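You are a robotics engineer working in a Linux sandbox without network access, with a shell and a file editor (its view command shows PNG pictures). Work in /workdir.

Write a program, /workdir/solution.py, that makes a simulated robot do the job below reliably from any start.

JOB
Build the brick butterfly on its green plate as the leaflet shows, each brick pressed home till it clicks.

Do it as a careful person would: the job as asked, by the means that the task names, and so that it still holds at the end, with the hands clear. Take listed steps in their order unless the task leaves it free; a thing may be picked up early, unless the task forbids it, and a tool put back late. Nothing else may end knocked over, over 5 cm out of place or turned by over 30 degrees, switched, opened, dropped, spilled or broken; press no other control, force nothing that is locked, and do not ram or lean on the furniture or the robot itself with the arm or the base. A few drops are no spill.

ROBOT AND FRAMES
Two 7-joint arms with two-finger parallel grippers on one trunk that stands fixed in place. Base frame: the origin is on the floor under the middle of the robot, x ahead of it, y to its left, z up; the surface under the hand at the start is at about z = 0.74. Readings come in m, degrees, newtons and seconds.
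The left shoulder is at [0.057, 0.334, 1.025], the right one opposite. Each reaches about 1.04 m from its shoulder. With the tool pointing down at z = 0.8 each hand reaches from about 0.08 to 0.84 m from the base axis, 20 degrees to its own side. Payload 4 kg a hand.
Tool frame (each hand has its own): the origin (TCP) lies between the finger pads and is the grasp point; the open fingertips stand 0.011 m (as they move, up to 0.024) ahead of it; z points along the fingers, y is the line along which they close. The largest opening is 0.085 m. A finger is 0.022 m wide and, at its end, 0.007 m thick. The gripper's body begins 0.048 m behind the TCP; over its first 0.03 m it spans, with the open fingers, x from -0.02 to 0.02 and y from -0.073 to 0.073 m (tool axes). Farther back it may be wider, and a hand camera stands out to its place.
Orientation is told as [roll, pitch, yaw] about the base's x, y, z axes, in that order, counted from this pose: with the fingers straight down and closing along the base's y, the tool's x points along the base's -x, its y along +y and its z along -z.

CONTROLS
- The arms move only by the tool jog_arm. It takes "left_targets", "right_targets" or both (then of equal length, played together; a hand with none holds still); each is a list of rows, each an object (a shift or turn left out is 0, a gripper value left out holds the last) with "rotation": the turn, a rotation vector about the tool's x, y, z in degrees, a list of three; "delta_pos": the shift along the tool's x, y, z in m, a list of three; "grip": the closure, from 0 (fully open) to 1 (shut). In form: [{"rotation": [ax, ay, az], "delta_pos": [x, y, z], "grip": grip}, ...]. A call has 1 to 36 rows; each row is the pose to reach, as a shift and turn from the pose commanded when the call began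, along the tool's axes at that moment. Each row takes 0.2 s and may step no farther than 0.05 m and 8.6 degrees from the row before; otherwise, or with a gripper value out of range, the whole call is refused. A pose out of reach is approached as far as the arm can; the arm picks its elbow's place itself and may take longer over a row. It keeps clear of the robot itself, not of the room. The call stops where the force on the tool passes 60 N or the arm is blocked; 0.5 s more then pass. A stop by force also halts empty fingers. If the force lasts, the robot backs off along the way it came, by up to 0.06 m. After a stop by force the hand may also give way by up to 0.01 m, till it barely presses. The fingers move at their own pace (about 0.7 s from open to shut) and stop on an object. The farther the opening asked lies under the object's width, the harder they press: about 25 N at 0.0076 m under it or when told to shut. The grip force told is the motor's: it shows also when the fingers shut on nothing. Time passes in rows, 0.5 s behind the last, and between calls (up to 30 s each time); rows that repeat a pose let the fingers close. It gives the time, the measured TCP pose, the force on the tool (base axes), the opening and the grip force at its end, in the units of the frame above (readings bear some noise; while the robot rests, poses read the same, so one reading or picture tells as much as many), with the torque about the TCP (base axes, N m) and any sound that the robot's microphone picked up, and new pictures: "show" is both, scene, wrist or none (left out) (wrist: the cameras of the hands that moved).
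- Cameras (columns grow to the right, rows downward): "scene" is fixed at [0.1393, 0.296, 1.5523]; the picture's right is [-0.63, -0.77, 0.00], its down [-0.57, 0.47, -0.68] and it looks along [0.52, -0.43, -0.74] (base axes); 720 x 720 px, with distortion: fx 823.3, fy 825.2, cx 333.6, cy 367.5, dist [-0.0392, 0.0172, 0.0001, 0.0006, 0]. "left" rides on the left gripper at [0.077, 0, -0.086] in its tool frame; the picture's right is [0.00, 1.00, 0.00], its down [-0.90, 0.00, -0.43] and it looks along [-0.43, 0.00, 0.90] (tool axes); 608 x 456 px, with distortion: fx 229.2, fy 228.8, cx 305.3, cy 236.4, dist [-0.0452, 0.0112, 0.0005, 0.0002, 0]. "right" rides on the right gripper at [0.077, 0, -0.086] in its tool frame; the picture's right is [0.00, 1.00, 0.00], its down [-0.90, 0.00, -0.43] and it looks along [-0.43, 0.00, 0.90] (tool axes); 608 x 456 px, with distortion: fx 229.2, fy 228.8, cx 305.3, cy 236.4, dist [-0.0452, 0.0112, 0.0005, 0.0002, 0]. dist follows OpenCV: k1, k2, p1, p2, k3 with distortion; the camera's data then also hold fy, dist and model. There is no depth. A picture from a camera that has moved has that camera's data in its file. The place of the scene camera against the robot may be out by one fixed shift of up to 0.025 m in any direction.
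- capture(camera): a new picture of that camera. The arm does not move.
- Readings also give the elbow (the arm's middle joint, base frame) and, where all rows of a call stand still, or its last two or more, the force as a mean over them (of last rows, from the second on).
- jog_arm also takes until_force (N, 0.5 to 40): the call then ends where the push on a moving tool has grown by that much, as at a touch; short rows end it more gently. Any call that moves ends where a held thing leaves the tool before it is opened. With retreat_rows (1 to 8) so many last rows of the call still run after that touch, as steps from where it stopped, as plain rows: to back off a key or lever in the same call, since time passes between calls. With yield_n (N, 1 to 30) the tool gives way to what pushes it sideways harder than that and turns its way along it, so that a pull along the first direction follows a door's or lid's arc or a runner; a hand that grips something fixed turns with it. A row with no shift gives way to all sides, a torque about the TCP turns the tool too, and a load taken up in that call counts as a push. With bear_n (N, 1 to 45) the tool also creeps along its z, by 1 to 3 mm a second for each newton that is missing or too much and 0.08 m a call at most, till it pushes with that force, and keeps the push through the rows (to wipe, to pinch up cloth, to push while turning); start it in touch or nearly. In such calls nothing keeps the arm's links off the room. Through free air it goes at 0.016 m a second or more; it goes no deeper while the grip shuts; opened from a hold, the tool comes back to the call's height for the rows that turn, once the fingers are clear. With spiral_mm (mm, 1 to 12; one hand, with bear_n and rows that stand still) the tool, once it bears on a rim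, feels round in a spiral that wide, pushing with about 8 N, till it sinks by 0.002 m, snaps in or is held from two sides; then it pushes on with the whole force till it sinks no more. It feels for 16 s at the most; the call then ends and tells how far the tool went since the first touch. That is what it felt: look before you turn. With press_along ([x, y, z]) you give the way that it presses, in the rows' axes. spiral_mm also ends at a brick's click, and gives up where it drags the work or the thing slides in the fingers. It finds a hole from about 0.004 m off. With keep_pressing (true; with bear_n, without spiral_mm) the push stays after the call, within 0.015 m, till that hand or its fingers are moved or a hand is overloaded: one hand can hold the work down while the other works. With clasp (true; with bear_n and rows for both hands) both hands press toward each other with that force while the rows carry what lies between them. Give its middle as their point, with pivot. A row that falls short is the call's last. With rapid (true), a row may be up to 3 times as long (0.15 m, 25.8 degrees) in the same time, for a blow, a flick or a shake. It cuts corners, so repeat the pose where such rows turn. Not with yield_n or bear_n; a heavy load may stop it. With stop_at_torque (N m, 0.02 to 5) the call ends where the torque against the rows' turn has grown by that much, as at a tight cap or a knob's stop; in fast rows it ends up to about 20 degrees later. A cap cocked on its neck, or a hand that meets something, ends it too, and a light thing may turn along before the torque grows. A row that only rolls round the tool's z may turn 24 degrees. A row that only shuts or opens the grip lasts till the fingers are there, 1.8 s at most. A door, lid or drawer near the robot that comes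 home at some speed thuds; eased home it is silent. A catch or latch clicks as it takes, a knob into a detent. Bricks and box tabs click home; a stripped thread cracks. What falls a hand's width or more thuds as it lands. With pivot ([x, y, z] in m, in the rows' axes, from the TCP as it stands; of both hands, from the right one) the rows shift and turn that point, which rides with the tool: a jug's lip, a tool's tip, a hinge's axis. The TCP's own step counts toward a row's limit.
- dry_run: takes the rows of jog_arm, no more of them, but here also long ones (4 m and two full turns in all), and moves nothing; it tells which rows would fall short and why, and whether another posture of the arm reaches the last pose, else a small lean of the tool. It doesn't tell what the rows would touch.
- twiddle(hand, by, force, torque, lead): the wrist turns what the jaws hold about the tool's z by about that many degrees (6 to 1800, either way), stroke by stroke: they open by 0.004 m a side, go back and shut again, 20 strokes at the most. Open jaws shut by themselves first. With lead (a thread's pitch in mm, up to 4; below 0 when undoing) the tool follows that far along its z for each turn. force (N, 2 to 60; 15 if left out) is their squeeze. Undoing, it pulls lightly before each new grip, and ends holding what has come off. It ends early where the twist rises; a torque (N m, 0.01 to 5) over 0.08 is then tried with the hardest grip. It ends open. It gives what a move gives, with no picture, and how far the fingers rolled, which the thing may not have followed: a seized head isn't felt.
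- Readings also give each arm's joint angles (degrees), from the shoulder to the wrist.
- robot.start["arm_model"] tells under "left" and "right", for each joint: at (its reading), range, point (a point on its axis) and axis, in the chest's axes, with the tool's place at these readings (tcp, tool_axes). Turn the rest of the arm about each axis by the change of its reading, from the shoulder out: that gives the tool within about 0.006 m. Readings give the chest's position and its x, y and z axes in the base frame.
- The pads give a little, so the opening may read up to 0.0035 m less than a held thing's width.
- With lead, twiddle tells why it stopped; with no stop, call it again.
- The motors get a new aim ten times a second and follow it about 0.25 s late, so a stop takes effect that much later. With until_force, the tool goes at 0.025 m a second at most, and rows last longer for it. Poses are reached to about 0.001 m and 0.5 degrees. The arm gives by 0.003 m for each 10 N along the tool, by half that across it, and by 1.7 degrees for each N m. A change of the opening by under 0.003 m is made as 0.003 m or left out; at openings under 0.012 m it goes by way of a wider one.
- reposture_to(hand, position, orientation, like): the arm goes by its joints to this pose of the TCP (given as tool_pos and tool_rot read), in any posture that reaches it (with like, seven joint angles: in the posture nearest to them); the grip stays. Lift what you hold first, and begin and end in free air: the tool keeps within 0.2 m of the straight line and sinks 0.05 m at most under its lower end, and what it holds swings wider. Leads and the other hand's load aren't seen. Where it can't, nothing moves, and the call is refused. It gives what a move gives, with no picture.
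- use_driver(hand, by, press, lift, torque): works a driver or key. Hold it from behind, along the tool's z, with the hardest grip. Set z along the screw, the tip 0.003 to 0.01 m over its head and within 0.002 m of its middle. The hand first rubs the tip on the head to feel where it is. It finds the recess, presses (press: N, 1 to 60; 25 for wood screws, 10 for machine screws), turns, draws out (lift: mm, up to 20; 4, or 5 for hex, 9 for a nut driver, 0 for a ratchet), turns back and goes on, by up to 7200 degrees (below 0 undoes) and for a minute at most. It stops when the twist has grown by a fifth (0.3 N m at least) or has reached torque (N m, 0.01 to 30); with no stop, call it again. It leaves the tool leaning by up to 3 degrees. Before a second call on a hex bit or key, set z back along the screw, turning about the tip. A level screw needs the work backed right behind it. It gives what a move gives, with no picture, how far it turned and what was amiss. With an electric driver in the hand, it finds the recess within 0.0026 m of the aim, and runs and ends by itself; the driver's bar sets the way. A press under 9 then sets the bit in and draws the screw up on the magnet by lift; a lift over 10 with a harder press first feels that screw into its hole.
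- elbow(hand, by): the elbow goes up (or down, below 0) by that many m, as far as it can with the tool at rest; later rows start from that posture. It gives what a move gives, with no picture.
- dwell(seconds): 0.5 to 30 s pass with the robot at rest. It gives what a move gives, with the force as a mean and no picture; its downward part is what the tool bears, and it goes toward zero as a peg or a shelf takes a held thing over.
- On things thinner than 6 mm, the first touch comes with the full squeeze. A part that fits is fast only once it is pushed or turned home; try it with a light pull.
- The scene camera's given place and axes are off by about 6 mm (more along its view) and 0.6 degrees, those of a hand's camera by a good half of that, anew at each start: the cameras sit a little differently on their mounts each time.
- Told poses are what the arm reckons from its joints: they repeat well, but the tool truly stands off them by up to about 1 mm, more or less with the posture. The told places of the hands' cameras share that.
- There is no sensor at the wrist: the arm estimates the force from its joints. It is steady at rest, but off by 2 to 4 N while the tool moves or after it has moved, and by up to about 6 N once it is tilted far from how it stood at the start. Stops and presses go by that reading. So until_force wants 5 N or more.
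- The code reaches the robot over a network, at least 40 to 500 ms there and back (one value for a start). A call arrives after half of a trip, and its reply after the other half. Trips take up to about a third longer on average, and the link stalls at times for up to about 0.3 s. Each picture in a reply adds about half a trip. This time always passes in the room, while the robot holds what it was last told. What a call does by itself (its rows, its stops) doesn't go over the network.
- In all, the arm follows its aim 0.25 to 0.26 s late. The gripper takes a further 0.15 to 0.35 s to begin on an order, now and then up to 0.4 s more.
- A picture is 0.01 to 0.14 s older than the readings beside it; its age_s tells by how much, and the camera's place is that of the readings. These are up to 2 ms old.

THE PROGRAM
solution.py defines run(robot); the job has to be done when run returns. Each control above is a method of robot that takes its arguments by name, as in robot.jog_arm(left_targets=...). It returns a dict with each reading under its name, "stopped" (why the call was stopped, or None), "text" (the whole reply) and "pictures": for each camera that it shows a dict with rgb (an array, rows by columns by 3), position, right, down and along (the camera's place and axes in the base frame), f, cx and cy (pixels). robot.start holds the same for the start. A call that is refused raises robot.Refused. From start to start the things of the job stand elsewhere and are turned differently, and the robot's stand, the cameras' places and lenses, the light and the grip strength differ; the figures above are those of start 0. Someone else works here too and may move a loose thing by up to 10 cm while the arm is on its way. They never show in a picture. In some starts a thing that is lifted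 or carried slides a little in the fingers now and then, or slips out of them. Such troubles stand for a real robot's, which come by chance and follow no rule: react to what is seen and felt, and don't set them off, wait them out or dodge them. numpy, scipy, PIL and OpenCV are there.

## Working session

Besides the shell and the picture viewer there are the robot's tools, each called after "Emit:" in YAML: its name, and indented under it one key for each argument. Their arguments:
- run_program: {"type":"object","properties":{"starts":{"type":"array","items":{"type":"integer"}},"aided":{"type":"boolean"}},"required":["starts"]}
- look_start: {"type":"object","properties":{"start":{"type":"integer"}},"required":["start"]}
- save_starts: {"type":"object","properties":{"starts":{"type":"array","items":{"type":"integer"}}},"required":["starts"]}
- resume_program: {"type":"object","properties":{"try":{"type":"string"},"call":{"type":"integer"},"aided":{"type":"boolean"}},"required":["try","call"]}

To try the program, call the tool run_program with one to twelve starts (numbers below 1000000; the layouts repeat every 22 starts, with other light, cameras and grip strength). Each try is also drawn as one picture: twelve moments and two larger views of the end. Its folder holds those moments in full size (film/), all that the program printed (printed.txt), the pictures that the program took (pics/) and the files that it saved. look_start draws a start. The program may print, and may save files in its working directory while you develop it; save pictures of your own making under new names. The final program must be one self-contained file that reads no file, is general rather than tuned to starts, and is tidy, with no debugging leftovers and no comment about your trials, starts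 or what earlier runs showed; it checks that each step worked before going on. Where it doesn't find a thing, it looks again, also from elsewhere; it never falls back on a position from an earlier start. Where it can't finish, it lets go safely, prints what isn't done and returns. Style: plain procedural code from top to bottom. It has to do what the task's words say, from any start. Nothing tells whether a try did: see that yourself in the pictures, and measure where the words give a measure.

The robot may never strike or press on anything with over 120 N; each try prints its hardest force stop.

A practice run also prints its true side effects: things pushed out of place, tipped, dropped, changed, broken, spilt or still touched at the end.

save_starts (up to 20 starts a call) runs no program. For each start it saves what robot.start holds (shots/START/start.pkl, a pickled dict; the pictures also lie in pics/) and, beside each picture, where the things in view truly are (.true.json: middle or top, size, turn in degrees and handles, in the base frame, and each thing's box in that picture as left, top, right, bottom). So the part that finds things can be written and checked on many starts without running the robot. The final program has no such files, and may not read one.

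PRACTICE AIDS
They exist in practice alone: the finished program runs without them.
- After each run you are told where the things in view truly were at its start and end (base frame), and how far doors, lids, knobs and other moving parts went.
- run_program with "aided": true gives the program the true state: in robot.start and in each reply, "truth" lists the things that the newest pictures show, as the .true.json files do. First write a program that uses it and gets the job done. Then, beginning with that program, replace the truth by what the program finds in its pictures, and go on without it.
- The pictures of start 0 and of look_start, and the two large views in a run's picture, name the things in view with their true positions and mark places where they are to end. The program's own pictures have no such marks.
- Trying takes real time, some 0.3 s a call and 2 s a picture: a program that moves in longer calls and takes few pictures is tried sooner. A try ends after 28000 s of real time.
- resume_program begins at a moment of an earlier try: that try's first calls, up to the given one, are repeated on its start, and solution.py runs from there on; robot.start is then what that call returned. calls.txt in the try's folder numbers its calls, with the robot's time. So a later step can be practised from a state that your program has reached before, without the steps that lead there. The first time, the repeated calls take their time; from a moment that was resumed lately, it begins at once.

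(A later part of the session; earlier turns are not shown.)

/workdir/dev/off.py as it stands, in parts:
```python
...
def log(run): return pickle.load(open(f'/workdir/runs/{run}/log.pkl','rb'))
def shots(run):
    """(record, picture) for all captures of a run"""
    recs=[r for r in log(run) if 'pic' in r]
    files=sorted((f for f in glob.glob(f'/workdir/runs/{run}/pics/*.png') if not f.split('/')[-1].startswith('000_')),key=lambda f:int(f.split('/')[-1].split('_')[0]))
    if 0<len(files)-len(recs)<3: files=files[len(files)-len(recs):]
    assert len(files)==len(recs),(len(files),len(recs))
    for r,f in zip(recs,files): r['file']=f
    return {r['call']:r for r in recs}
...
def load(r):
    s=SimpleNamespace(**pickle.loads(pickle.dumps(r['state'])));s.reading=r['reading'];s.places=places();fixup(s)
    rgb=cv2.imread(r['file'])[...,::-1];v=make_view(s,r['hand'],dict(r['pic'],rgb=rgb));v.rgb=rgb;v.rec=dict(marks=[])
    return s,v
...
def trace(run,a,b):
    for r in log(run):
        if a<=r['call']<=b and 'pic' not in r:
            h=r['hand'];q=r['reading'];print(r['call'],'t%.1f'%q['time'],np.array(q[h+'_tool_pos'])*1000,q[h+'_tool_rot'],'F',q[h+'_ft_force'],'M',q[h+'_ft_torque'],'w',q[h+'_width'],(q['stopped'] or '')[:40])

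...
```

```bash
cd /workdir && cat dev/p8*.py
```

```text
# ---- Handling loose bricks and the plate ----

def grip_width(kind, axis):
    return 2 * STUD_RADIUS if axis == "studs" else STUDS[kind][axis != "x"] * PITCH - 2 * GAP


def strain(s, hand, G):
    """How near a pose comes to the wrist's stop, from 0 (far from it) to 1."""
    return (abs(nearest(heading_of(G) - bearing(s, hand, G[:3, 3]), 0)) / 180) ** 4


def comfortable(s, hand, G):
    return reachable(s, hand, G) and strain(s, hand, G) < 0.6


def easy_heading(s, hand, p, lean):
    """The heading at which the hand leans so far with its wrist out to its own side, where it doesn't flip over."""
    return bearing(s, hand, p) - 1.2 * lean * np.sign(s.shoulder[hand][1])


def with_room(s, points, hand, G, width, cost):
    """The grip at G with the opening that suits the room there best, or None."""
    grips = []
    for play in (0.008, 0.005, 0.003):
        gap = clearance(s, points, G, width + 2 * play)
        if gap > 0.001:
            grips.append(SimpleNamespace(hand=hand, G=G, width=width, opening=width + 2 * play,
                                         cost=cost + (0.008 - play) * 150 + max(0, 0.005 - gap) * 150))
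    return min(grips, key=lambda grip: grip.cost, default=None)


def building_pose(brick, place, heading):
    """Where the upright hand stands to take a brick for that place; it leaves the brick's lower part free."""
    tips = {"studs": (-PITCH / 2, 0, BODY + 0.0003), "high": (0, 0, 0.0105)}.get(place.grip, (0, 0, 0.0082))
    return hand_pose(*apply(brick.T, np.array(tips)) + (0, 0, fingertip(grip_width(brick.kind, place.grip))), heading)


def building_grip(s, brick, place, about=None):
    """The easiest grip on an upright brick that suits its place, at about that heading if one is given; or None."""
    hand, points, grips = s.builder, obstacles(s, brick), []
    first = yaw_of(brick.T) + (90 if place.grip in ("x", "studs") else 0)
    for heading in first + np.arange(0, 360, min(180, SYMMETRY[brick.kind])):
        G = building_pose(brick, place, heading)
        if comfortable(s, hand, G) and (about is None or abs(nearest(heading - about, 0)) < 12):
            cost = strain(s, hand, G) + (brick.kind == "slope") * strain(s, hand, s.plate @ place.T @ inv(brick.T) @ G)
            grips.append(with_room(s, points, hand, G, grip_width(brick.kind, place.grip), cost))
    return min(filter(None, grips), key=lambda grip: grip.cost, default=None)


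def skew(kind, closing):
    """How far fingers that close along this direction of a brick are from lying flat on two of its sides."""
    x, y, z = np.degrees(np.arccos(np.abs(closing).clip(0, 1)))
    return min(90 - z, z + 15) if kind == "round" else min(x + 15 * (kind == "slope"), y, z + 15)


def upright_lean(T):
    """The lean of the hand at which a brick that is held like this stands upright."""
    return nearest(np.degrees(np.arctan2(T[0, 2], -T[2, 2])), 20)


def moving_grip(s, brick):
    """The easiest grip of either hand on a brick that lies any way up, by which it can best be turned upright."""
    points, options, best = obstacles(s, brick), [], None
    centre = apply(brick.T, np.array([0, 0, BODY / 2]))
    headings = [np.degrees(np.arctan2(y, x)) + more
                for x, y, z in brick.T[:3, :3].T if abs(z) < 0.7 for more in (90, -90)]
    for hand in s.shoulder:
        for heading in headings + list(range(0, 360, 20)):
            for lean in (-30, -15, 0, 15, 25, 35, 45):
                G = hand_pose(*centre, heading, lean)
                T = inv(G) @ brick.T
                unturned = 100 if abs(T[1, 2]) > 0.5 else abs(upright_lean(T) - np.clip(upright_lean(T), -15, 60))
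                awkward = 1 + abs(nearest(heading - easy_heading(s, hand, centre, lean), 0)) / 120
                cost = (skew(brick.kind, T[1, :3]) / 15 + unturned / 20 + awkward * abs(lean) / 60
                        + 0.8 * (hand != s.builder))
                extent = apply(T, hull_points(brick.kind))[:, 1]
                for depth, more in ((0.008, 0), (0.003, 0.4), (-0.002, 1)):
                    pose = G @ frame((0, middle_of(extent), depth - fingertip(np.ptp(extent))))
                    lowest = apply(pose, finger_solids(np.ptp(extent))[0])[:, 2].min()
                    pose = raised(pose, max(0, s.table + 0.0025 - lowest))
                    if comfortable(s, hand, pose):
                        options.append((cost + more + strain(s, hand, pose), hand, pose, np.ptp(extent)))
    for cost, hand, pose, width in sorted(options, key=lambda option: option[0]):
        if best is not None and best.cost < cost:
            break
        grip = with_room(s, points, hand, pose, width, cost + doubts(s, brick.at) * DICE.random())
        if grip is not None and (best is None or grip.cost < best.cost):
            best = grip
    return best


def slipped(s, held):
    return abs(s.reading[held.hand + "_width"] - held.width) > 0.002


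def holding(s, held):
    """Whether the fingers still have the brick, if only by its studs."""
    if s.reading["stopped"] or slipped(s, held):
        set_fingers(s, held.hand, 0)
    return s.reading[held.hand + "_width"] > 0.005


def strike_off(s, brick):
    s.loose = [other for other in s.loose if other is not brick]


def grasp(s, brick, grip, T):
    """Go down on a brick that lies at T, shut the fingers and lift it. Returns whether the hand holds it."""
    hand, G = grip.hand, grip.G
    short = sink(s, hand, G[2, 3])
    width = set_fingers(s, hand, 0) if short < 0.003 else 0
    say("  pick", hand, show(G), "short %.1f" % (short * 1000), "width", width, "of %.4f" % grip.width, s.reading[hand + "_finger_force"])  #dbg
    if not grip.width / 2 < width < grip.width + 0.004:
        set_fingers(s, hand, grip.opening)
        lift(s, hand, 0.04)
        s.doubts.append(brick.at)
        brick.T = None
        return False
    strike_off(s, brick)
    s.held = SimpleNamespace(hand=hand, brick=brick, width=width, opening=grip.opening, T=inv(raised(G, short)) @ T)
    s.lost = None if brick is s.lost else s.lost
    lift(s, hand, 0.014)
    return True


def pick(s, brick, place, heading):
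    """Take a brick for that place, after a close look at it from that side. Returns whether the hand holds it."""
    hand = s.builder
    if not inspect(s, hand, brick, heading):
        brick.T = None
    grip = building_grip(s, brick, place, heading) if brick.T is not None and brick.kind == place.kind else None
    if grip is None:
        s.doubts.append(brick.at)
        return False
    G = grip.G
    move(s, hand, raised(G, max(0.03, s.aim[hand][2, 3] - G[2, 3])), raised(G, 0.024), opening=grip.opening, rest=4)
    return grasp(s, brick, grip, flat(*brick.T[:3, 3], heading_of(G)) if brick.kind == "round" else brick.T)


def free_spots(s, size, near, keep_out=()):
    """Places on the table with room for a thing of that radius; first come roomy ones within the builder's reach."""
    spots = floor_grid(np.arange(s.front + 0.035, 0.8, 0.008), np.arange(*s.span, 0.008), s.table).reshape(-1, 3)
    room = cKDTree(np.vstack([obstacles(s)[:, :2], *keep_out])).query(spots[:, :2])[0] - size
    beyond = np.maximum(0, radius(s, s.builder, spots) - (REACH - 0.015))
    cost = (40 * np.maximum(0, 0.022 - room) + 6 * np.maximum(0, 0.035 - room) + 0.5 * (beyond > 0) + 3 * beyond
            + 0.3 * norm(spots[:, :2] - near, axis=1) + 3 * np.maximum(0, 0.16 - norm(spots - s.plate[:3, 3], axis=1)))
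    return [spots[k] for k in np.argsort(cost) if room[k] > 0.006]


def resting_pose(s, held, keep_out):
    """A tool pose that sets the held brick down with room around it, as nearly upright as the hand can lean."""
    hand, points, hull = held.hand, obstacles(s), apply(held.T, hull_points(held.brick.kind))
    solid, wanted = np.vstack([hull, *finger_solids(held.width)[:2]]), upright_lean(held.T) * (abs(held.T[1, 2]) < 0.5)
    size = norm(corners(held.brick.kind)[:, :2], axis=1).max() + 0.01 * held.brick.tipped
    spots = free_spots(s, size, s.aim[hand][:2, 3], keep_out)
    for lean in dict.fromkeys(np.clip(wanted, (-30, -15, 0), (65, 55, 40))):
        for spot in spots[:60] + spots[60::12]:
            for more in (0, 25, -25, 50, -50, 90, -90)[:7 if abs(lean) < 30 else 3]:
                G = hand_pose(0, 0, 0, easy_heading(s, hand, spot, lean) + more, lean)
                G = frame(spot - (*apply(G, middle_of(hull))[:2], apply(G, solid)[:, 2].min())) @ G
                if reachable(s, hand, G) and clearance(s, points, G, held.opening) > 0.003:
                    return G
    return None


def note_loss(s):
    lift(s, s.held.hand, 0.03)
    s.lost, s.held, s.stale = s.held.brick, None, True


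def put_down(s, keep_out=()):
    """Set the held brick on a free part of the table and let go."""
    held, brick, hand = s.held, s.held.brick, s.held.hand
    for _ in range(4):
        G = resting_pose(s, held, keep_out)
        if G is None:
            break
        travel(s, hand, raised(G, 0.03))
        short = sink(s, hand, G[2, 3], past=0.006 if brick.tipped else 0.001) if holding(s, held) else 0
        say("  put down", show(G), "lean %.0f" % upright_lean(inv(G)), "short %.1f" % (short * 1000))  #dbg
        if not holding(s, held):
            return note_loss(s)
        if short < (0.022 if slipped(s, held) else 0.012):
            unsure = brick.tipped or slipped(s, held)
            note_brick(s, brick, brick.kind, raised(s.aim[hand], G[2, 3] - s.aim[hand][2, 3]) @ held.T)
            brick.T = None if unsure or brick.tipped else brick.T
            s.loose.append(brick)
            set_fingers(s, hand, held.opening)
            s.held = None
            return lift(s, hand, 0.04)
        lift(s, hand, 0.02)
        keep_out, s.stale = [*keep_out, footprint("2x3", G @ held.T)], True
    raise Stuck("there is no free place on the table")


def ready(s, hand):
    s.stale = s.stale or hand not in s.calibrated and not calibrate(s, hand)
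    return not s.stale


def examine(s, brick):
    """Make sure that the brick's kind and pose are known; one that isn't where it was seen is struck off."""
    hand = s.builder if radius(s, s.builder, brick.at) < 0.8 else min(s.shoulder, key=lambda h: radius(s, h, brick.at))
    if brick.T is None and ready(s, hand):
        on_plate = np.abs(apply(inv(s.plate), np.r_[brick.at, 0])[:2]).max() < 5 * PITCH + 0.005
        if (on_plate or not inspect(s, hand, brick, bearing(s, hand, brick.at))) and not study(s, hand, brick):
            strike_off(s, brick)
            s.doubts.append(brick.at)
            s.stale = True
    return brick.T is not None


def ferry(s, brick, keep_out=()):
    """Move a brick to a free place near the building hand, turning it upright. Returns whether a grip was found."""
    grip = moving_grip(s, brick)
    say("ferry", LABELS[brick.colour], brick.kind, brick.at, "TIPPED" if brick.tipped else "", grip and (grip.hand, "%.0f" % upright_lean(inv(grip.G)), "%.3f %.2f" % (grip.opening, grip.cost)))  #dbg
    if grip is not None and ready(s, grip.hand):
        above = raised(grip.G, max(0.024, brick.top + 0.032 - grip.G[2, 3]))
        if not travel(s, grip.hand, above, opening=grip.opening):
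            s.doubts.append(brick.at)
        elif grasp(s, brick, grip, brick.T):
            put_down(s, [*keep_out, brick.cells])
    return grip is not None


def shift_aside(s, brick, keep_out=()):
    """Move a brick away, or else the neighbour that keeps the fingers from it."""
    if examine(s, brick) and not ferry(s, brick, keep_out):
        s.doubts.append(brick.at)
        near = [other for other in s.loose if other is not brick and norm(other.at - brick.at) < 0.09]
        for other in sorted(near, key=lambda other: norm(other.at - brick.at)):
            if not examine(s, other) or ferry(s, other, keep_out):
                return
        brick.T = None


def fetch(s, place):
    """Take the next step toward holding a brick as that place needs it. Returns whether the building hand does."""
    bricks = [b for b in s.loose if b.colour == place.colour and b.kind in (None, place.kind)]
    if not bricks:
        s.searches += 1
        if s.searches > 4:
            raise Stuck(f"a {LABELS[place.colour]} brick can't be found")
        s.lost, s.stale = s.lost or SimpleNamespace(colour=place.colour, kind=place.kind), True
        return False
    brick = min(bricks, key=lambda b: radius(s, s.builder, b.at) + doubts(s, b.at))
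    if doubts(s, brick.at) > 12:
        raise Stuck(f"a {LABELS[place.colour]} brick lies where the fingers can't take it")
    if not examine(s, brick) or brick.kind != place.kind:
        return False
    grip = None if brick.tipped or doubts(s, brick.at) % 3 == 2 else building_grip(s, brick, place)
    if grip is None:
        shift_aside(s, brick)
    return grip is not None and pick(s, brick, place, heading_of(grip.G))


def resurvey(s):
    s.stale = False
    if s.surveys > 24 or not any(survey(s) for _ in range(3)):
        raise Stuck("the plate or a brick can't be found")
    if s.lost is not None:
        search_plate(s)


def furthest_place(s, T):
    return radius(s, s.builder, apply(T, np.array([place.T[:3, 3] for place in s.places[len(s.built):]]))).max()


def swept(s, shift):
    stages = np.linspace(0, 1, 2 + int(norm(shift) / 0.02))
    return np.vstack([footprint("plate", s.plate)[::3] + k * shift for k in stages])


def in_the_way(s, shift):
    area = cKDTree(swept(s, shift))
    return [brick for brick in s.loose if area.query(brick.cells)[0].min() < (0.014 if shift.any() else 0.007)]


def needed_shift(s):
    """How the plate is best moved for the hand to build on it upright."""
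    if furthest_place(s, s.plate) < REACH + 0.005:
        return np.zeros(2)
    shifts = floor_grid(np.arange(-0.24, 0.01, 0.01), np.arange(-0.2, 0.2, 0.02), 0).reshape(-1, 3)
    edge = apply(s.plate, corners("plate"))[:, 0].min() - s.front
    shifts = [v[:2] for v in shifts if edge + v[0] > 0.01 and furthest_place(s, frame(v) @ s.plate) < REACH - 0.01]
    if not shifts:
        raise Stuck("the plate can't be brought within reach")
    return min(sorted(shifts, key=norm)[:60], key=lambda v: norm(v) + 0.05 * len(in_the_way(s, v)))


def slide_plate(s, shift):
    """Press the plate flat with the fingertips on its free rows, and draw it along the table."""
    hand, top = s.builder, apply(s.plate, np.array([-4.3 * PITCH, 0, PLATE + STUD_HEIGHT]))
    poses = [leaned(s, hand, top, heading, fingertip(0.04)) for heading in (yaw_of(s.plate), bearing(s, hand, top))]
    G = next((T for T in poses if T is not None), None)
    if G is not None:
        G = raised(G, top[2] - apply(G, finger_solids(0.04)[0])[:, 2].min())
        travel(s, hand, raised(G, 0.025), opening=0.04)
        if abs(sink(s, hand, G[2, 3], past=0.01, step=0.003)) < 0.005:
            pressed = raised(s.aim[hand], -0.004)
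            move(s, hand, pressed, frame((*shift, 0)) @ pressed, step=0.005, until_force=30)
        lift(s, hand, 0.04)
    s.stale = s.stale or overview(s, s.plate[:2, 3] + shift, yaw_of(s.plate)) is None


def plate_ready(s):
    """Take the next step toward a plate that is clear of loose bricks and within reach. Returns whether it was so."""
    shift = needed_shift(s)
    blocking = [brick for brick in in_the_way(s, shift) if shift.any() or doubts(s, brick.at) < 4]
    if blocking:
        say("clear the way", shift, len(blocking))  #dbg
        brick = min(blocking, key=lambda b: doubts(s, b.at) - norm(b.at - s.plate[:2, 3]))
        if brick.T is None:
            examine(s, brick)
        else:
            shift_aside(s, brick, [swept(s, shift)])
    elif shift.any():
        before = s.plate[:2, 3]
        s.stale = overview(s, before, yaw_of(s.plate)) is None or norm(s.plate[:2, 3] - before) > 0.01
        if not s.stale:
            slide_plate(s, shift)
    return not blocking and not shift.any()
```

```bash
cd /workdir && cat dev/p9*.py; cat dev/off.py dev/rec.py dev/v2.py dev/b_left.py
```

```text
# ---- Building ----

def see_held(view, held):
    """Measure how the brick sits in the fingers. Returns whether it still sits as it was taken."""
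    model = visible_edges(view, [(held.brick.kind, held.T)], view.tool)
    if len(model[0]) < 10:
        return False
    shifts = [(x, 0, z) for x in np.arange(-0.005, 0.0051, 0.001) for z in np.arange(-0.004, 0.0041, 0.001)]
    start = best_of(view, model, [view.tool @ frame(v) for v in shifts])
    free, free_share = fit([(view, model)], start, (0.005, 0.0005, 0.005, 0.005, 0.1, 0.01))
    firm, firm_share = fit([(view, model)], view.tool, (0.0015, 0.0005, 0.0002, 0.003, 0.004, 0.008))
    slide = six(inv(view.tool @ held.T) @ free @ held.T)
    slid = free_share > max(firm_share + 0.2, 0.76) and (abs(slide[2]) > 0.0015 or norm(slide[3:5]) > 0.05)
    say("  held free", slide[:3] * 1000, np.degrees(slide[3:]), "%.2f" % free_share, "firm", six(inv(view.tool) @ firm @ held.T)[:3] * 1000, np.degrees(six(inv(view.tool) @ firm)[3:]), "%.2f" % firm_share)  #dbg
    mark(view, model, free if slid else firm)  #dbg
    held.seen = inv(view.tool) @ (free if slid else firm) @ held.T
    if slid:
        held.T = held.seen
    return not slid and firm_share > (0.15 if held.brick.kind == "round" else 0.3)


def standoff(s, place):
    """A small shift away from the bricks that the new one will stand next to, in the plate's frame."""
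    def box(p):
        points = apply(p.T, corners(p.kind))
        return points.min(0), points.max(0)

    away, (low, high) = np.zeros(3), box(place)
    for other in s.built:
        other_low, other_high = box(other)
        gaps = np.maximum(low - other_high, other_low - high)
        if gaps.max() < 0.001 and np.sum(gaps < -0.005) == 2 and gaps[2] < -0.005:
            away[gaps.argmax()] += np.sign(low - other_low)[gaps.argmax()]
    return 0.002 * np.sign(away)


def seat_pose(s, place, held, shift=(0, 0, 0)):
    """The upright tool pose that has the held brick in its place, or so far from it along the plate's axes."""
    brick = s.plate @ frame(shift) @ place.T @ turn("z", held.turn)
    upright = hand_pose(0, 0, 0, heading_of(brick @ inv(held.seen)))
    x, y, _ = brick[:3, 3] - (upright @ held.seen)[:3, 3]
    return frame((x, y, s.table + place.T[2, 3] + shift[2] + held.T[2, 3])) @ upright


def choose_turn(s, place, held):
    """Of the ways round that the brick fits its place with the fingers where they have room, take the easiest."""
    first = 90 if place.kind == "2x2" and abs(held.T[1, 1]) < 0.7 else 0

    def effort(angle):
        held.turn = angle
        return strain(s, held.hand, seat_pose(s, place, held))

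    held.turn = min([0] if place.kind == "slope" else [first, first + 180], key=effort)


def see_plate(s, view, others=()):
    """Measure the plate anew. Returns whether it still lies flat at about the same place."""
    T = track_plate(s, view, level(s, s.plate), others)
    if T is None or T[2, 3] > max(s.table + 0.0005, s.plate[2, 3]) + 0.0013:
        return False
    s.plate = T
    return True


def sight(s, place, held):
    """Measure the plate and the held brick in one picture. Returns what is amiss, if anything."""
    view = look(s, held.hand)
    if not holding(s, held):
        return "lost"
    if slipped(s, held) or not see_held(view, held):
        return "askew"
    return None if see_plate(s, view, [(place.kind, view.tool @ held.seen)]) else "moved"


def pushing(s, hand, pose, force):
    """What to ask of the arm for a push straight down at a pose: under load it gives way up and a little outward."""
    outward = (pose[:2, 3] - s.shoulder[hand][:2]) / radius(s, hand, pose[:3, 3])
    return frame(-GIVE * force * np.r_[0.19 * outward, 1]) @ pose


def press(s, hand, pose, kind, clicks):
    """Press down at a pose, harder and harder till so many bricks are home, then ease off along the same line.
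    A held brick that doesn't begin to sink is off its studs, and isn't forced. Returns the height reached."""
    for stage, force in enumerate(PUSHES[kind]):
        unstopped = move(s, hand, pushing(s, hand, raised(pose, 0.003), force + 5), step=0.002, rest=2, until_force=40)
        height = tool(s, hand)[2, 3] - pose[2, 3]
        F = apply(turn("z", -bearing(s, hand, pose[:3, 3])), np.array(s.reading[hand + "_ft_force"]))  #dbg
        say("    stage", force, "h %.1f" % (height * 1000), "F", F.round(1), "xy", (tool(s, hand) - pose)[:2, 3] * 1000, "r %.2f" % radius(s, hand, pose[:3, 3]), s.clicks - clicks)  #dbg
        highest = 0.0027 if s.held is not None and stage >= 2 else 0.006
        if stage > 0 and s.clicks >= clicks or not unstopped or not -0.0015 < height < highest:
            break
    if unstopped:
        move(s, hand, raised(pose, height), step=0.003, until_force=40)
    return height


def top_pose(s, place, heading):
    """Where the shut fingertips bear on the middle of a brick: on its studs, or on a slope's ridge beside them."""
    T, point = s.plate @ place.T, stud_tops(place.kind).mean(0)
    if place.kind == "slope":
        lengthwise = abs(np.cos(np.radians(heading - yaw_of(T)))) > 0.7
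        point = np.array([(FINGER_HALF_WIDTH if lengthwise else 0.007) - 0.0023, 0, BODY])
    return hand_pose(*apply(T, point)[:2], s.table + place.T[2, 3] + point[2] + fingertip(0), heading)


def press_top(s, place, heading, clicks):
    """Press on a brick that stands on its place with the shut fingers. Returns how high above its seat it stands."""
    hand = s.builder
    above = raised(top_pose(s, place, heading), 0.014)
    move(s, hand, raised(s.aim[hand], max(0, above[2, 3] - s.aim[hand][2, 3])), above, step=0.006)
    see_plate(s, look(s, hand), [(place.kind, s.plate @ place.T)])
    top = top_pose(s, place, heading)
    move(s, hand, raised(top, 0.012), opening=0, rest=5)
    height = press(s, hand, top, place.kind, clicks)
    say("  ON TOP %.1f" % (height * 1000), s.clicks - clicks)  #dbg
    move(s, hand, raised(top, 0.014), step=0.005)
    return height


def let_go(s, held):
    """Open the fingers only so far that their backs keep clear of the neighbouring bricks."""
    set_fingers(s, held.hand, held.width + 0.004)
    s.held = None


def take_again(s, place, held, height):
    """Grip the brick that stands so high above its seat."""
    G = raised(seat_pose(s, place, held), height)
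    move(s, held.hand, raised(G, s.aim[held.hand][2, 3] - G[2, 3]), opening=held.width + 0.005, rest=5)
    sink(s, held.hand, G[2, 3])
    set_fingers(s, held.hand, 0)
    s.held = held


def press_home(s, place, held):
    """Set the held brick on its place, press it home and let go. Returns what was amiss, if anything."""
    hand, held.seen, clicks = held.hand, held.T, s.clicks + 1
    choose_turn(s, place, held)
    above = max(model_height(s) - place.T[2, 3], STUD_HEIGHT) + 0.008
    hover = STUD_HEIGHT + 0.004 + (BODY if place.grip == "studs" else 0)
    travel(s, hand, seat_pose(s, place, held, standoff(s, place) + (0, 0, above)))
    amiss = sight(s, place, held)
    for attempt, (dx, dy) in enumerate(np.array(SEARCH) / 1000):
        if amiss:
            return amiss
        goal = seat_pose(s, place, held, standoff(s, place) + (0, 0, hover))
        move(s, hand, raised(goal, max(0, s.aim[hand][2, 3] - goal[2, 3])))
        if s.aim[hand][2, 3] > goal[2, 3] + 0.001 and sink(s, hand, goal[2, 3]) > 0.002:
            lift(s, hand, 0.01)
            amiss = sight(s, place, held)
            continue
        amiss = sight(s, place, held)
        if amiss:
            return amiss
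        seat = seat_pose(s, place, held, (dx, dy, 0))
        move(s, hand, raised(seat, hover - 0.001))
        off = apply(inv(s.plate @ place.T), (tool(s, hand) @ held.seen)[:3, 3])  #dbg
        height = sink(s, hand, seat[2, 3] + 0.002, step=0.002) + 0.002
        if height < 0.006:
            height = press(s, hand, seat, place.kind, clicks)
        say("  PRESS", place.kind, np.array([dx, dy]) * 1000, "off", off[:2] * 1000, "h %.1f" % (height * 1000), "CLICK" if s.clicks >= clicks else "miss")  #dbg
        engaged = height < 0.002 or height < 0.004 and attempt >= 2 and place.kind != "round"
        if s.clicks < clicks and not engaged:
            move(s, hand, raised(seat, max(0.009, height + 0.004)), step=0.004)
            if 0.0045 < height < 0.01:
                held.T = frame((0, 0, height - STUD_HEIGHT)) @ held.T
            amiss = sight(s, place, held)
            if amiss != "moved" or sink(s, hand, seat[2, 3] + height, step=0.002) > 0.002:
                continue
        let_go(s, held)
        height = 0 if s.clicks >= clicks else press_top(s, place, heading_of(seat), clicks)
        if s.clicks >= clicks or height < 0.0015:
            return None
        take_again(s, place, held, height)
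        lift(s, hand, 0.006, step=0.003)
        amiss = sight(s, place, held)
    return "no click"


def uncovered(s, place):
    """Whether no other brick sits on this one's studs."""
    tops = apply(place.T, stud_tops(place.kind))
    for other in s.built:
        underside = (*np.array(STUDS[other.kind]) * PITCH / 2, 0.005)
        if np.all(np.abs(apply(inv(other.T), tops)) < underside, axis=1).any():
            return False
    return True


def press_again(s):
    """While fewer bricks have clicked home than are built in, press on the upper ones, the latest first."""
    latest = s.built[-1].T[:3, 3]
    for place in sorted(s.built, key=lambda place: norm(place.T[:3, 3] - latest)):
        if s.clicks >= len(s.built) or not uncovered(s, place):
            continue
        tops = [top_pose(s, place, yaw_of(s.plate) + more) for more in (0, 90, 180, 270)]
        tops = [top for top in tops if clearance(s, obstacles(s), raised(top, 0.006), 0.016) > 0]
        if tops:
            top = min(tops, key=lambda top: strain(s, s.builder, top))
            say("  AGAIN", s.built.index(place))  #dbg
            travel(s, s.builder, raised(top, 0.014), opening=0.016)
            press_top(s, place, heading_of(top), len(s.built))
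            look_at_model(s)


def look_at_model(s):
    lift(s, s.builder, 0.03, step=0.006)
    if overview(s, s.plate[:2, 3], yaw_of(s.plate)) is None:
        resurvey(s)


def set_brick(s, place):
    """Build the held brick in and check it, or else put it back on the table. Returns whether it is built in."""
    shortfall, before = len(s.built) - s.clicks, s.plate[:2, 3]
    amiss = press_home(s, place, s.held)
    say("result", amiss)  #dbg
    if amiss is None:
        s.built.append(place)
        look_at_model(s)
        if len(s.built) - s.clicks > shortfall:
            press_again(s)
    elif amiss == "lost":
        note_loss(s)
    else:
        lift(s, s.builder, 0.03)
        if amiss == "moved":
            overview(s, before, yaw_of(s.plate))
            s.stale = True
        put_down(s)
        if amiss == "moved" and norm(s.plate[:2, 3] - before) < 0.01:
            slide_plate(s, np.zeros(2))
    return amiss is None


def add_brick(s, place):
    s.searches = 0
    for _ in range(60):
        if s.stale:
            resurvey(s)
        elif plate_ready(s) and fetch(s, place) and set_brick(s, place):
            return
    raise Stuck("a brick couldn't be picked up or didn't go home")


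def prepare(s):
    """Find everything, and measure the table's height and the camera's mount."""
    for _ in range(3):
        resurvey(s)
        hand, spot = s.builder, free_spots(s, 0.02, s.plate[:2, 3])[0]
        touch = hand_pose(*spot + (0, 0, fingertip(0)), bearing(s, hand, spot))
        travel(s, hand, raised(touch, 0.02), opening=0)
        height = sink(s, hand, touch[2, 3], past=0.01, step=0.002)
        say("touch", height)  #dbg
        lift(s, hand, 0.04)
        if abs(height) < 0.005:
            s.table += height
            s.plate = level(s, s.plate)
            if calibrate(s, hand):
                return
    raise Stuck("the table and the plate couldn't be measured")


def withdraw(s):
    """Lower whatever is still held till it bears on something, let go, and take the hand away."""
    if s.held is not None:
        sink(s, s.held.hand, s.table + fingertip(0) + 0.003)
        set_fingers(s, s.held.hand, s.held.opening)
        s.held = None
    park(s, s.working)


def run(robot):
    arms = robot.start["arm_model"]
    s = SimpleNamespace(robot=robot, reading=robot.start, table=TABLE, plate=None, builder=None, working=None,
                        held=None, lost=None, built=[], loose=[], doubts=[], calibrated=[], balance={},
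                        surveys=0, searches=0, stale=False, clicks=0, span=(-0.5, 0.3))
    s.shoulder = {hand: np.add(robot.start["chest position"], arms[hand]["point"][1]) for hand in ("left", "right")}
    s.wrist_sign = {hand: np.sign(arms[hand]["axis"][6][2]) for hand in s.shoulder}
    s.aim = {hand: tool(s, hand) for hand in s.shoulder}
    s.mount = {hand: np.eye(4) for hand in s.shoulder}
    s.places = [SimpleNamespace(colour=LABELS.index(colour), kind=kind, grip=grip,
                                T=flat((4.5 - row) * PITCH, (4.5 - column) * PITCH, PLATE + layer * BODY, yaw))
                for _, colour, kind, column, row, layer, yaw, grip in LEAFLET]
    try:
        park(s, "right")
        prepare(s)
        for place in s.places:
            say("=====", len(s.built), LABELS[place.colour], place.kind)  #dbg
            add_brick(s, place)
        press_again(s)
        print("The butterfly is built." if s.clicks >= len(s.built) else "Not done: a brick hasn't clicked home.")
    except (Stuck, robot.Refused) as reason:
        print(f"Not done: {len(s.places) - len(s.built)} bricks are still missing, because {reason}.")
    finally:  #dbg
        save()  #dbg
    withdraw(s)
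import pickle,sys,glob,json
for f in ['/workdir/dev/head.py','/workdir/dev/rec.py']+sorted(glob.glob('/workdir/dev/p[0-9]_*.py')): exec(compile(open(f).read(),f,'exec'))
from data import *
LOUD=[True]
def say(*a):
    if LOUD[0]: print(*a)
np.set_printoptions(precision=2,suppress=True,linewidth=170)
PAL=np.array([(60,0,60),(110,150,190),(128,128,128),(255,200,0),(0,0,0),(255,255,255),(0,160,0),(200,0,110),(200,150,255),(0,0,255),(0,120,255),(0,255,255)],np.uint8)
def state(): return SimpleNamespace(mount={'left':np.eye(4),'right':np.eye(4)},balance={},calibrated=[],table=.74)
def views(run,s=None):
    s=s or state();o=[]
    for tag,h,r in pickle.load(open(f'/workdir/runs/{run}/log.pkl','rb')):
        if h in r['pictures']:
            s.reading=r;v=make_view(s,h,r['pictures'][h]);v.tag=tag;v.rgb=r['pictures'][h]['rgb'];v.hand=h;o.append(v)
    return o
def montage(ims,n,name='a',z=1):
    ims=list(ims);ims+=[ims[0]*0]*(-len(ims)%n)
    m=np.vstack([np.hstack(ims[i:i+n]) for i in range(0,len(ims),n)])
    cv2.imwrite(f'/workdir/v/{name}.png',cv2.resize(m,None,fx=z,fy=z,interpolation=cv2.INTER_AREA if z<1 else cv2.INTER_CUBIC))
def log(run): return pickle.load(open(f'/workdir/runs/{run}/log.pkl','rb'))
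def shots(run):
    """(record, picture) for all captures of a run"""
    recs=[r for r in log(run) if 'pic' in r]
    files=sorted((f for f in glob.glob(f'/workdir/runs/{run}/pics/*.png') if not f.split('/')[-1].startswith('000_')),key=lambda f:int(f.split('/')[-1].split('_')[0]))
    if 0<len(files)-len(recs)<3: files=files[len(files)-len(recs):]
    assert len(files)==len(recs),(len(files),len(recs))
    for r,f in zip(recs,files): r['file']=f
    return {r['call']:r for r in recs}
def places(): return [SimpleNamespace(step=step, colour=LABELS.index(colour), kind=kind, grip=grip,T=flat((4.5 - row) * PITCH, (4.5 - column) * PITCH, PLATE + layer * BODY, yaw)) for step, colour, kind, column, row, layer, yaw, grip in LEAFLET]
def load(r):
    s=SimpleNamespace(**pickle.loads(pickle.dumps(r['state'])));s.reading=r['reading'];s.places=places();fixup(s)
    rgb=cv2.imread(r['file'])[...,::-1];v=make_view(s,r['hand'],dict(r['pic'],rgb=rgb));v.rgb=rgb;v.rec=dict(marks=[])
    return s,v
def draw(v,marks,z=1,box=None):
    im=np.ascontiguousarray(v.rgb[...,::-1]);u0,v0=0,0
    if box is not None: u0,v0,u1,v1=box;im=im[v0:v1,u0:u1]
    im=cv2.resize(im,None,fx=z,fy=z,interpolation=cv2.INTER_CUBIC)
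    for k,m in enumerate(marks):
        for p in m.reshape(-1,2)[::2]: cv2.circle(im,tuple(int(x) for x in ((p-(u0,v0)+.5)*z)),0 if z<3 else 1,[(0,255,255),(255,255,0),(0,0,255)][k%3],-1)
    return im
def trace(run,a,b):
    for r in log(run):
        if a<=r['call']<=b and 'pic' not in r:
            h=r['hand'];q=r['reading'];print(r['call'],'t%.1f'%q['time'],np.array(q[h+'_tool_pos'])*1000,q[h+'_tool_rot'],'F',q[h+'_ft_force'],'M',q[h+'_ft_torque'],'w',q[h+'_width'],(q['stopped'] or '')[:40])

def fixup(s):
    for k,v in dict(lost=None,doubts=[],clicks=len(s.built)).items():
        if not hasattr(s,k): setattr(s,k,v)
    for b in s.loose:
        if not hasattr(b,'top'): b.top=s.table+BODY+STUD_HEIGHT
        if not hasattr(b,'tipped'): b.tipped=False
import pickle
np.set_printoptions(precision=2, suppress=True, linewidth=400)
OUT=[];LOG=[];CALLS=[0,0]
def say(*a):
    if not OUT: OUT.append(open('out.txt','w'))
    print('[%d t%d]'%tuple(CALLS),*a,file=OUT[0],flush=True)
def show(T): return np.r_[T[:3,3]*1000,Rotation.from_matrix(T[:3,:3]).as_euler('xyz',degrees=True)]
def note(s,h):
    r=s.reading;CALLS[0]+=1;CALLS[1]=r['time']
    t=' | '.join(l[:130] for l in r['text'].split('\n') if not l.startswith(('time','left_','right_','chest','truth')) and 'joints allow' not in l and 'changed by as much' not in l and l.strip())
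    LOG.append(dict(call=CALLS[0],hand=h,reading={k:v for k,v in r.items() if k not in('pictures','text')}))
    off=norm(s.aim[h][:3,3]-tool(s,h)[:3,3])
    if t and t!='heard: click': say('    !',h,t,'off %.1f'%(off*1000))
def keep(s,h,view,picture,reply):
    if "heard" in reply["text"]: say("    ! look heard",reply.get("heard"))
    r=s.reading;CALLS[0]+=1;CALLS[1]=r['time']
    view.rec=dict(call=CALLS[0],hand=h,reading={k:v for k,v in r.items() if k not in('pictures','text')},pic={k:v for k,v in picture.items() if k!='rgb'},marks=[],truth=reply.get('truth'),
        state=pickle.loads(pickle.dumps({k:v for k,v in vars(s).items() if k not in('robot','reading','places','dbg_labels','sheet')})))
    if hasattr(s,'sheet') and not any('sheet' in r for r in LOG): view.rec['sheet']=s.sheet
    LOG.append(view.rec)
def mark(view,model,T):
    if hasattr(view,'rec') and len(model[0]): view.rec['marks'].append(project(view,apply(T,model[0])).astype(np.float32))
def save(): pickle.dump(LOG,open('log.pkl','wb'))
def truth_now(s,h,only=''):
    r=s.robot.capture(camera=h);CALLS[0]+=1;LOG.append(dict(call=CALLS[0],hand=h,reading=LOG[-1]['reading'],pic={},marks=[]))
    t=r['truth'];t=t['things'] if isinstance(t,dict) else t
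    say('truth',*['%s %s z%d %s t%s;'%(k['name'].replace('two-by-','').replace(' brick',''),(apply(inv(s.plate),np.array(k['centre']))[:2]*1000).round(),k['centre'][2]*1000,k['foot_top_z'],k['tilt']) for k in t if only in k['name'] and k['centre'][2]>.77])
"""v2.py run:call:x,y,z ...  whole pictures with a cross at the point"""
from off import *
ims=[]
for a in sys.argv[1:]:
    run,c,p=a.split(':');sh=shots(run);c=min(sh,key=lambda k:abs(k-int(c)));s,v=load(sh[c]);uv=project(v,np.array(p.split(','),float)/1000).astype(int)
    im=np.ascontiguousarray(v.rgb[...,::-1]);cv2.circle(im,tuple(map(int,uv)),25,(0,255,255),1);cv2.putText(im,f'{run} {c}',(5,20),0,.6,(0,255,255),1)
    ims.append(np.vstack([im,PAL[v.labels]]))
montage(ims,len(ims),z=.85)
# practice rig: the left hand builds
real_survey=survey
def survey(s):
    s.builder='left'
    return real_survey(s)
```

```bash
cd /workdir/dev && ls ../runs/026_start21 | head; grep -n "" ../runs/026_start21/out.txt | grep -v "    ! " | awk -F'[][ ]' '{c=$2+0} c>=540 && c<=590' | cut -c1-260 | head -40; python -c "
from off import *
trace('026_start21',556,575)"
```

```text
calls.txt
film
film.png
log.pkl
out.txt
pics
printed.txt
solution.py
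241:[540 t1127]   plate [622.14  71.36 740.54  -0.06   0.1  -41.27] share 0.91 wrong 0
242:[540 t1127] ===== 10 pink 2x2
243:[542 t1132]   identify pink | 2x2 [601.8 217.7 740.3  37.2] sc 9.1 cov 13.2 sh 0.88 st [27 28 24 25]
244:[544 t1135]   identify pink | 2x2 [601.8 217.6 740.1  37.2] sc 9.3 cov 13.1 sh 0.92 st [28 27 26 28]
245:[547 t1141]   pick left [601.79 217.58 771.72 180.     0.   -52.77] short -0.3 width 0.0317 of 0.0315 42.1
246:[550 t1146]   held free [-0.43  2.16  0.42] [0.36 0.08 0.  ] 0.87 firm [ 0.19 -0.06 31.24] [-0.02  0.    0.12] 0.27
247:[550 t1146] result askew
248:[553 t1154]   put down [589.   -88.24 771.4  180.     0.   -38.45] lean 0 short 0.7
249:[558 t1167]   identify pink | 2x2 [ 672.7 -630.   740.5   23.1] sc 7.8 cov 12.7 sh 0.62 st [26 20 20 24]
252:[567 t1184] UNWIND right [-6.1, 28.0, 43.4, 90.7, -35.4, 48.2, 36.0]
255:[569 t1191]   study pink ['2x2'] [ 674.92 -632.24  751.4 ] 3
256:[569 t1191]   make out pink | 2x2 [ 672. -630.  753.] up [-0.    0.01  1.  ] sc 46.5 sh 0.66 | 2x2 [ 672. -630.  753.] up [0.   0.01 1.  ] sc 46.3 sh 0.66
257:[569 t1191] ferry pink 2x2 [ 0.67 -0.63]  ('right', '-0', '0.048 0.81')
261:[572 t1202]   pick right [ 671.62 -630.41  766.02  180.      0.     22.46] short -0.0 width 0.0317 of 0.0315 41.4
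266:[576 t1214]   put down [533.   -40.24 766.   180.     0.    31.9 ] lean -0 short 0.8
271:[581 t1227]   identify pink | 2x2 [533.8 -39.7 740.5  32. ] sc 9.3 cov 13.1 sh 0.92 st [29 27 28 26]
275:[584 t1233]   pick left [533.81 -39.67 771.72 180.     0.   -58.02] short -0.9 width 0.0317 of 0.0315 41.9
278:[587 t1239]   held free [-0.84  0.02  0.39] [ 0.27  0.03 -0.18] 0.85 firm [-0.19  0.85 30.56] [-0.02 -0.01  0.15] 0.82
279:[587 t1239]   plate [621.9   71.83 740.61  -0.02  -0.03 -41.33] share 0.87 wrong 0
282:[590 t1243]   held free [-0.87 -0.11  0.47] [ 0.34  0.02 -0.2 ] 0.82 firm [-0.1   0.89 30.57] [-0.02 -0.02  0.18] 0.79
283:[590 t1243]   plate [621.93  71.54 740.92  -0.05   0.03 -41.3 ] share 0.90 wrong 0
556 t1163.1 [417.2 451.5 999.9] [0.0, -0.2, -179.9] F [0.6, 1.2, -0.6] M [-0.15, -0.05, -0.06] w 0.0473 
557 t1167.5 [ 657.  -624.   817.3] [0.0, 0.0, 154.2] F [1.4, -1.2, -0.3] M [0.31, 0.3, -0.11] w 0.0851 
559 t1170.3 [ 660.7 -625.3  799.9] [0.0, 0.0, 154.2] F [1.3, -1.2, 0.2] M [0.34, 0.19, -0.06] w 0.0851 
561 t1173.0 [ 635.1 -537.8  800.6] [0.0, 0.0, 154.2] F [0.4, -1.6, 1.8] M [0.32, 0.03, -0.07] w 0.0851 
563 t1176.3 [ 583.9 -588.3  775.4] [0.1, 25.1, 154.1] F [2.7, -2.9, 1.2] M [0.53, 0.54, 0.06] w 0.0851 
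565 t1179.6 [ 555.3 -646.7  774.8] [0.2, 25.0, 154.3] F [2.3, 0.6, 3.5] M [0.42, 0.54, -0.05] w 0.0847 
566 t1182.2 [ 555.7 -646.4  789.8] [0.0, 24.8, 154.4] F [1.5, -1.1, 1.2] M [0.33, 0.35, 0.07] w 0.0851 stopped in row 11 (right hand): the forc
567 t1184.6 [ 556.7 -646.1 1000.6] [0.0, 24.8, 154.5] F [1.6, -1.2, 1.3] M [0.25, 0.26, -0.07] w 0.0851 
568 t1188.1 [ 419.2 -452.2 1000.7] [0.0, -0.1, 180.0] F [1.4, -2.6, -0.9] M [0.51, 0.32, -0.08] w 0.0851 
569 t1191.7 [ 554.5 -647.   808.5] [0.1, 25.1, 154.0] F [2.0, -0.2, 1.2] M [0.31, 0.49, -0.07] w 0.0851 stopped in row 15 (right hand): the forc
570 t1199.0 [ 671.7 -629.9  795. ] [-0.1, -0.2, -157.7] F [0.5, -2.2, -0.2] M [0.37, 0.03, -0.09] w 0.0473 
571 t1201.0 [ 671.5 -629.9  766. ] [-0.1, -0.2, -157.6] F [1.4, -1.4, 2.7] M [0.25, 0.15, 0.0] w 0.0473 
572 t1202.6 [ 671.6 -630.   766.9] [0.0, -0.1, -157.7] F [0.9, -2.1, 3.2] M [0.28, 0.09, -0.06] w 0.0317 
573 t1203.8 [ 671.8 -629.8  780.4] [-0.1, -0.2, -157.6] F [2.4, -1.9, -2.0] M [0.38, 0.34, -0.17] w 0.0317 
574 t1211.6 [531.9 -40.  797.1] [0.0, 0.1, -147.9] F [1.7, -2.4, 1.5] M [0.39, 0.38, -0.01] w 0.0317 
575 t1212.6 [531.8 -40.2 797.5] [0.0, 0.1, -147.9] F [1.7, -2.4, 1.7] M [0.4, 0.39, -0.01] w 0.0317 
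```

```bash
cd /workdir/dev && grep "    ! " ../runs/026_start21/out.txt | awk -F'[][ ]' '{c=$2+0} c>=556 && c<=570' | cut -c1-420; python -c "
from off import *
for r in log('026_start21'):
    if 556<=r['call']<=571:
        q=r['reading'];print(r['call'],'pic' in r,q['right_joint angles'],q['right_elbow'],q['stopped'])
s,v=load(shots('026_start21')[564]);print(s.span,s.shoulder)
"; sed -n '563,570p' ../runs/026_start21/calls.txt | cut -c1-300; tail -20 ../runs/026_start21/printed.txt | cut -c1-400
```

```text
[566 t1182]     ! right stops so far: 1, the hardest at 60 N | stopped in row 11 (right hand): the force on the tool passed its limit at 60 N (the readings are from after the stop); the command off 14.2
[567 t1184]     ! right stops so far: 1, the hardest at 60 N off 1.1
[568 t1188]     ! right stops so far: 1, the hardest at 60 N off 237.4
[569 t1191]     ! right stops so far: 2, the hardest at 60 N | stopped in row 15 (right hand): the force on the tool passed its limit at 60 N (the readings are from after the stop); the command off 32.7
[570 t1199]     ! right stops so far: 2, the hardest at 60 N off 0.7
556 False [7.7, 13.4, 33.5, 102.1, -8.3, 66.9, 28.5] [0.1608, -0.3229, 1.433] None
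557 False [-15.7, 62.7, 30.9, 48.7, -28.3, 74.3, 13.5] [0.42, -0.4379, 1.2152] None
558 True [-15.7, 62.7, 30.9, 48.7, -28.3, 74.3, 13.5] [0.42, -0.4379, 1.2152] None
559 False [-15.8, 64.5, 31.0, 48.0, -29.0, 73.3, 13.5] [0.4251, -0.4398, 1.2031] None
560 True [-15.8, 64.5, 31.0, 48.0, -29.0, 73.3, 13.5] [0.4251, -0.4398, 1.2031] None
561 False [-5.4, 56.7, 31.8, 67.4, -29.5, 63.6, 12.4] [0.4121, -0.369, 1.253] None
562 True [-5.4, 56.7, 31.8, 67.4, -29.5, 63.6, 12.4] [0.4121, -0.369, 1.253] None
563 False [-16.3, 44.7, 15.2, 105.7, -63.2, 11.3, 59.4] [0.343, -0.419, 1.3228] None
564 True [-16.3, 44.7, 15.2, 105.7, -63.2, 11.3, 59.4] [0.343, -0.419, 1.3228] None
565 False [-26.0, 44.9, 12.9, 104.6, -64.0, 13.3, 68.2] [0.325, -0.4661, 1.322] None
566 False [-23.4, 43.5, 16.8, 104.2, -61.1, 16.8, 64.4] [0.3249, -0.451, 1.3289] stopped in row 11 (right hand): the force on the tool passed its limit at 60 N (the readings are from after the stop); the commanded pose is now the measured one
567 False [-6.1, 28.0, 43.4, 90.7, -35.4, 48.2, 36.0] [0.259, -0.3581, 1.3941] None
568 False [-34.3, 13.7, -19.1, 100.4, 4.9, 66.8, 13.7] [0.1381, -0.3901, 1.434] None
569 False [-40.3, 41.1, -8.5, 103.5, 9.6, 11.0, 0.1] [0.2668, -0.5129, 1.342] stopped in row 15 (right hand): the force on the tool passed its limit at 60 N (the readings are from after the stop); the commanded pose is now the measured one
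570 False [-31.8, 66.8, -18.8, 41.7, 18.1, 73.6, 41.2] [0.3851, -0.538, 1.192] None
571 False [-31.8, 68.7, -18.4, 43.1, 18.3, 70.4, 40.9] [0.389, -0.5407, 1.1799] None
(np.float64(-0.6322397972971603), np.float64(0.3700000000000003)) {'left': array([0.06, 0.33, 1.02]), 'right': array([ 0.06, -0.34,  1.02])}
563 1176.3 s jog_arm
564 1176.6 s capture
565 1179.6 s jog_arm
566 1182.2 s jog_arm
567 1184.6 s jog_arm
568 1188.1 s reposture_to
569 1191.7 s jog_arm
570 1199.0 s jog_arm
The butterfly is built.
```

```bash
cd /workdir/dev && python v2.py 026_start21:558:672,-630,750 026_start21:564:672,-630,750 && python - <<'E'
import json,glob
for f in glob.glob('/workdir/shots/21/pics/*scene*.true.json'):
    t=json.load(open(f)); t=t['things'] if isinstance(t,dict) else t
    for k in t: print(k['name'],k.get('centre'),k.get('size'))
E
```

```text
green base plate [0.678, -0.14, 0.745] [0.16, 0.16, 0.011]
black two-by-three brick [0.564, 0.289, 0.752] [0.048, 0.032, 0.023]
black two-by-three brick [0.655, 0.096, 0.752] [0.048, 0.032, 0.023]
purple two-by-three brick [0.734, 0.301, 0.752] [0.048, 0.032, 0.023]
purple two-by-three brick [0.576, 0.095, 0.752] [0.048, 0.032, 0.023]
orange two-by-two brick [0.868, -0.218, 0.752] [0.032, 0.032, 0.023]
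orange two-by-two brick [0.736, -0.399, 0.752] [0.032, 0.032, 0.023]
purple two-by-three brick [0.82, -0.434, 0.752] [0.048, 0.032, 0.023]
purple two-by-three brick [0.717, 0.182, 0.752] [0.048, 0.032, 0.023]
orange two-by-two sloped brick [0.638, -0.391, 0.752] [0.032, 0.032, 0.023]
orange two-by-two sloped brick [0.836, 0.083, 0.752] [0.032, 0.032, 0.023]
pink two-by-two brick [0.674, -0.63, 0.752] [0.032, 0.032, 0.023]
pink two-by-two brick [0.601, 0.219, 0.752] [0.032, 0.032, 0.023]
black two-by-two sloped brick [0.538, -0.396, 0.752] [0.032, 0.032, 0.023]
yellow two-by-two brick [0.75, 0.058, 0.752] [0.032, 0.032, 0.023]
black two-by-two brick [0.527, -0.142, 0.752] [0.032, 0.032, 0.023]
```

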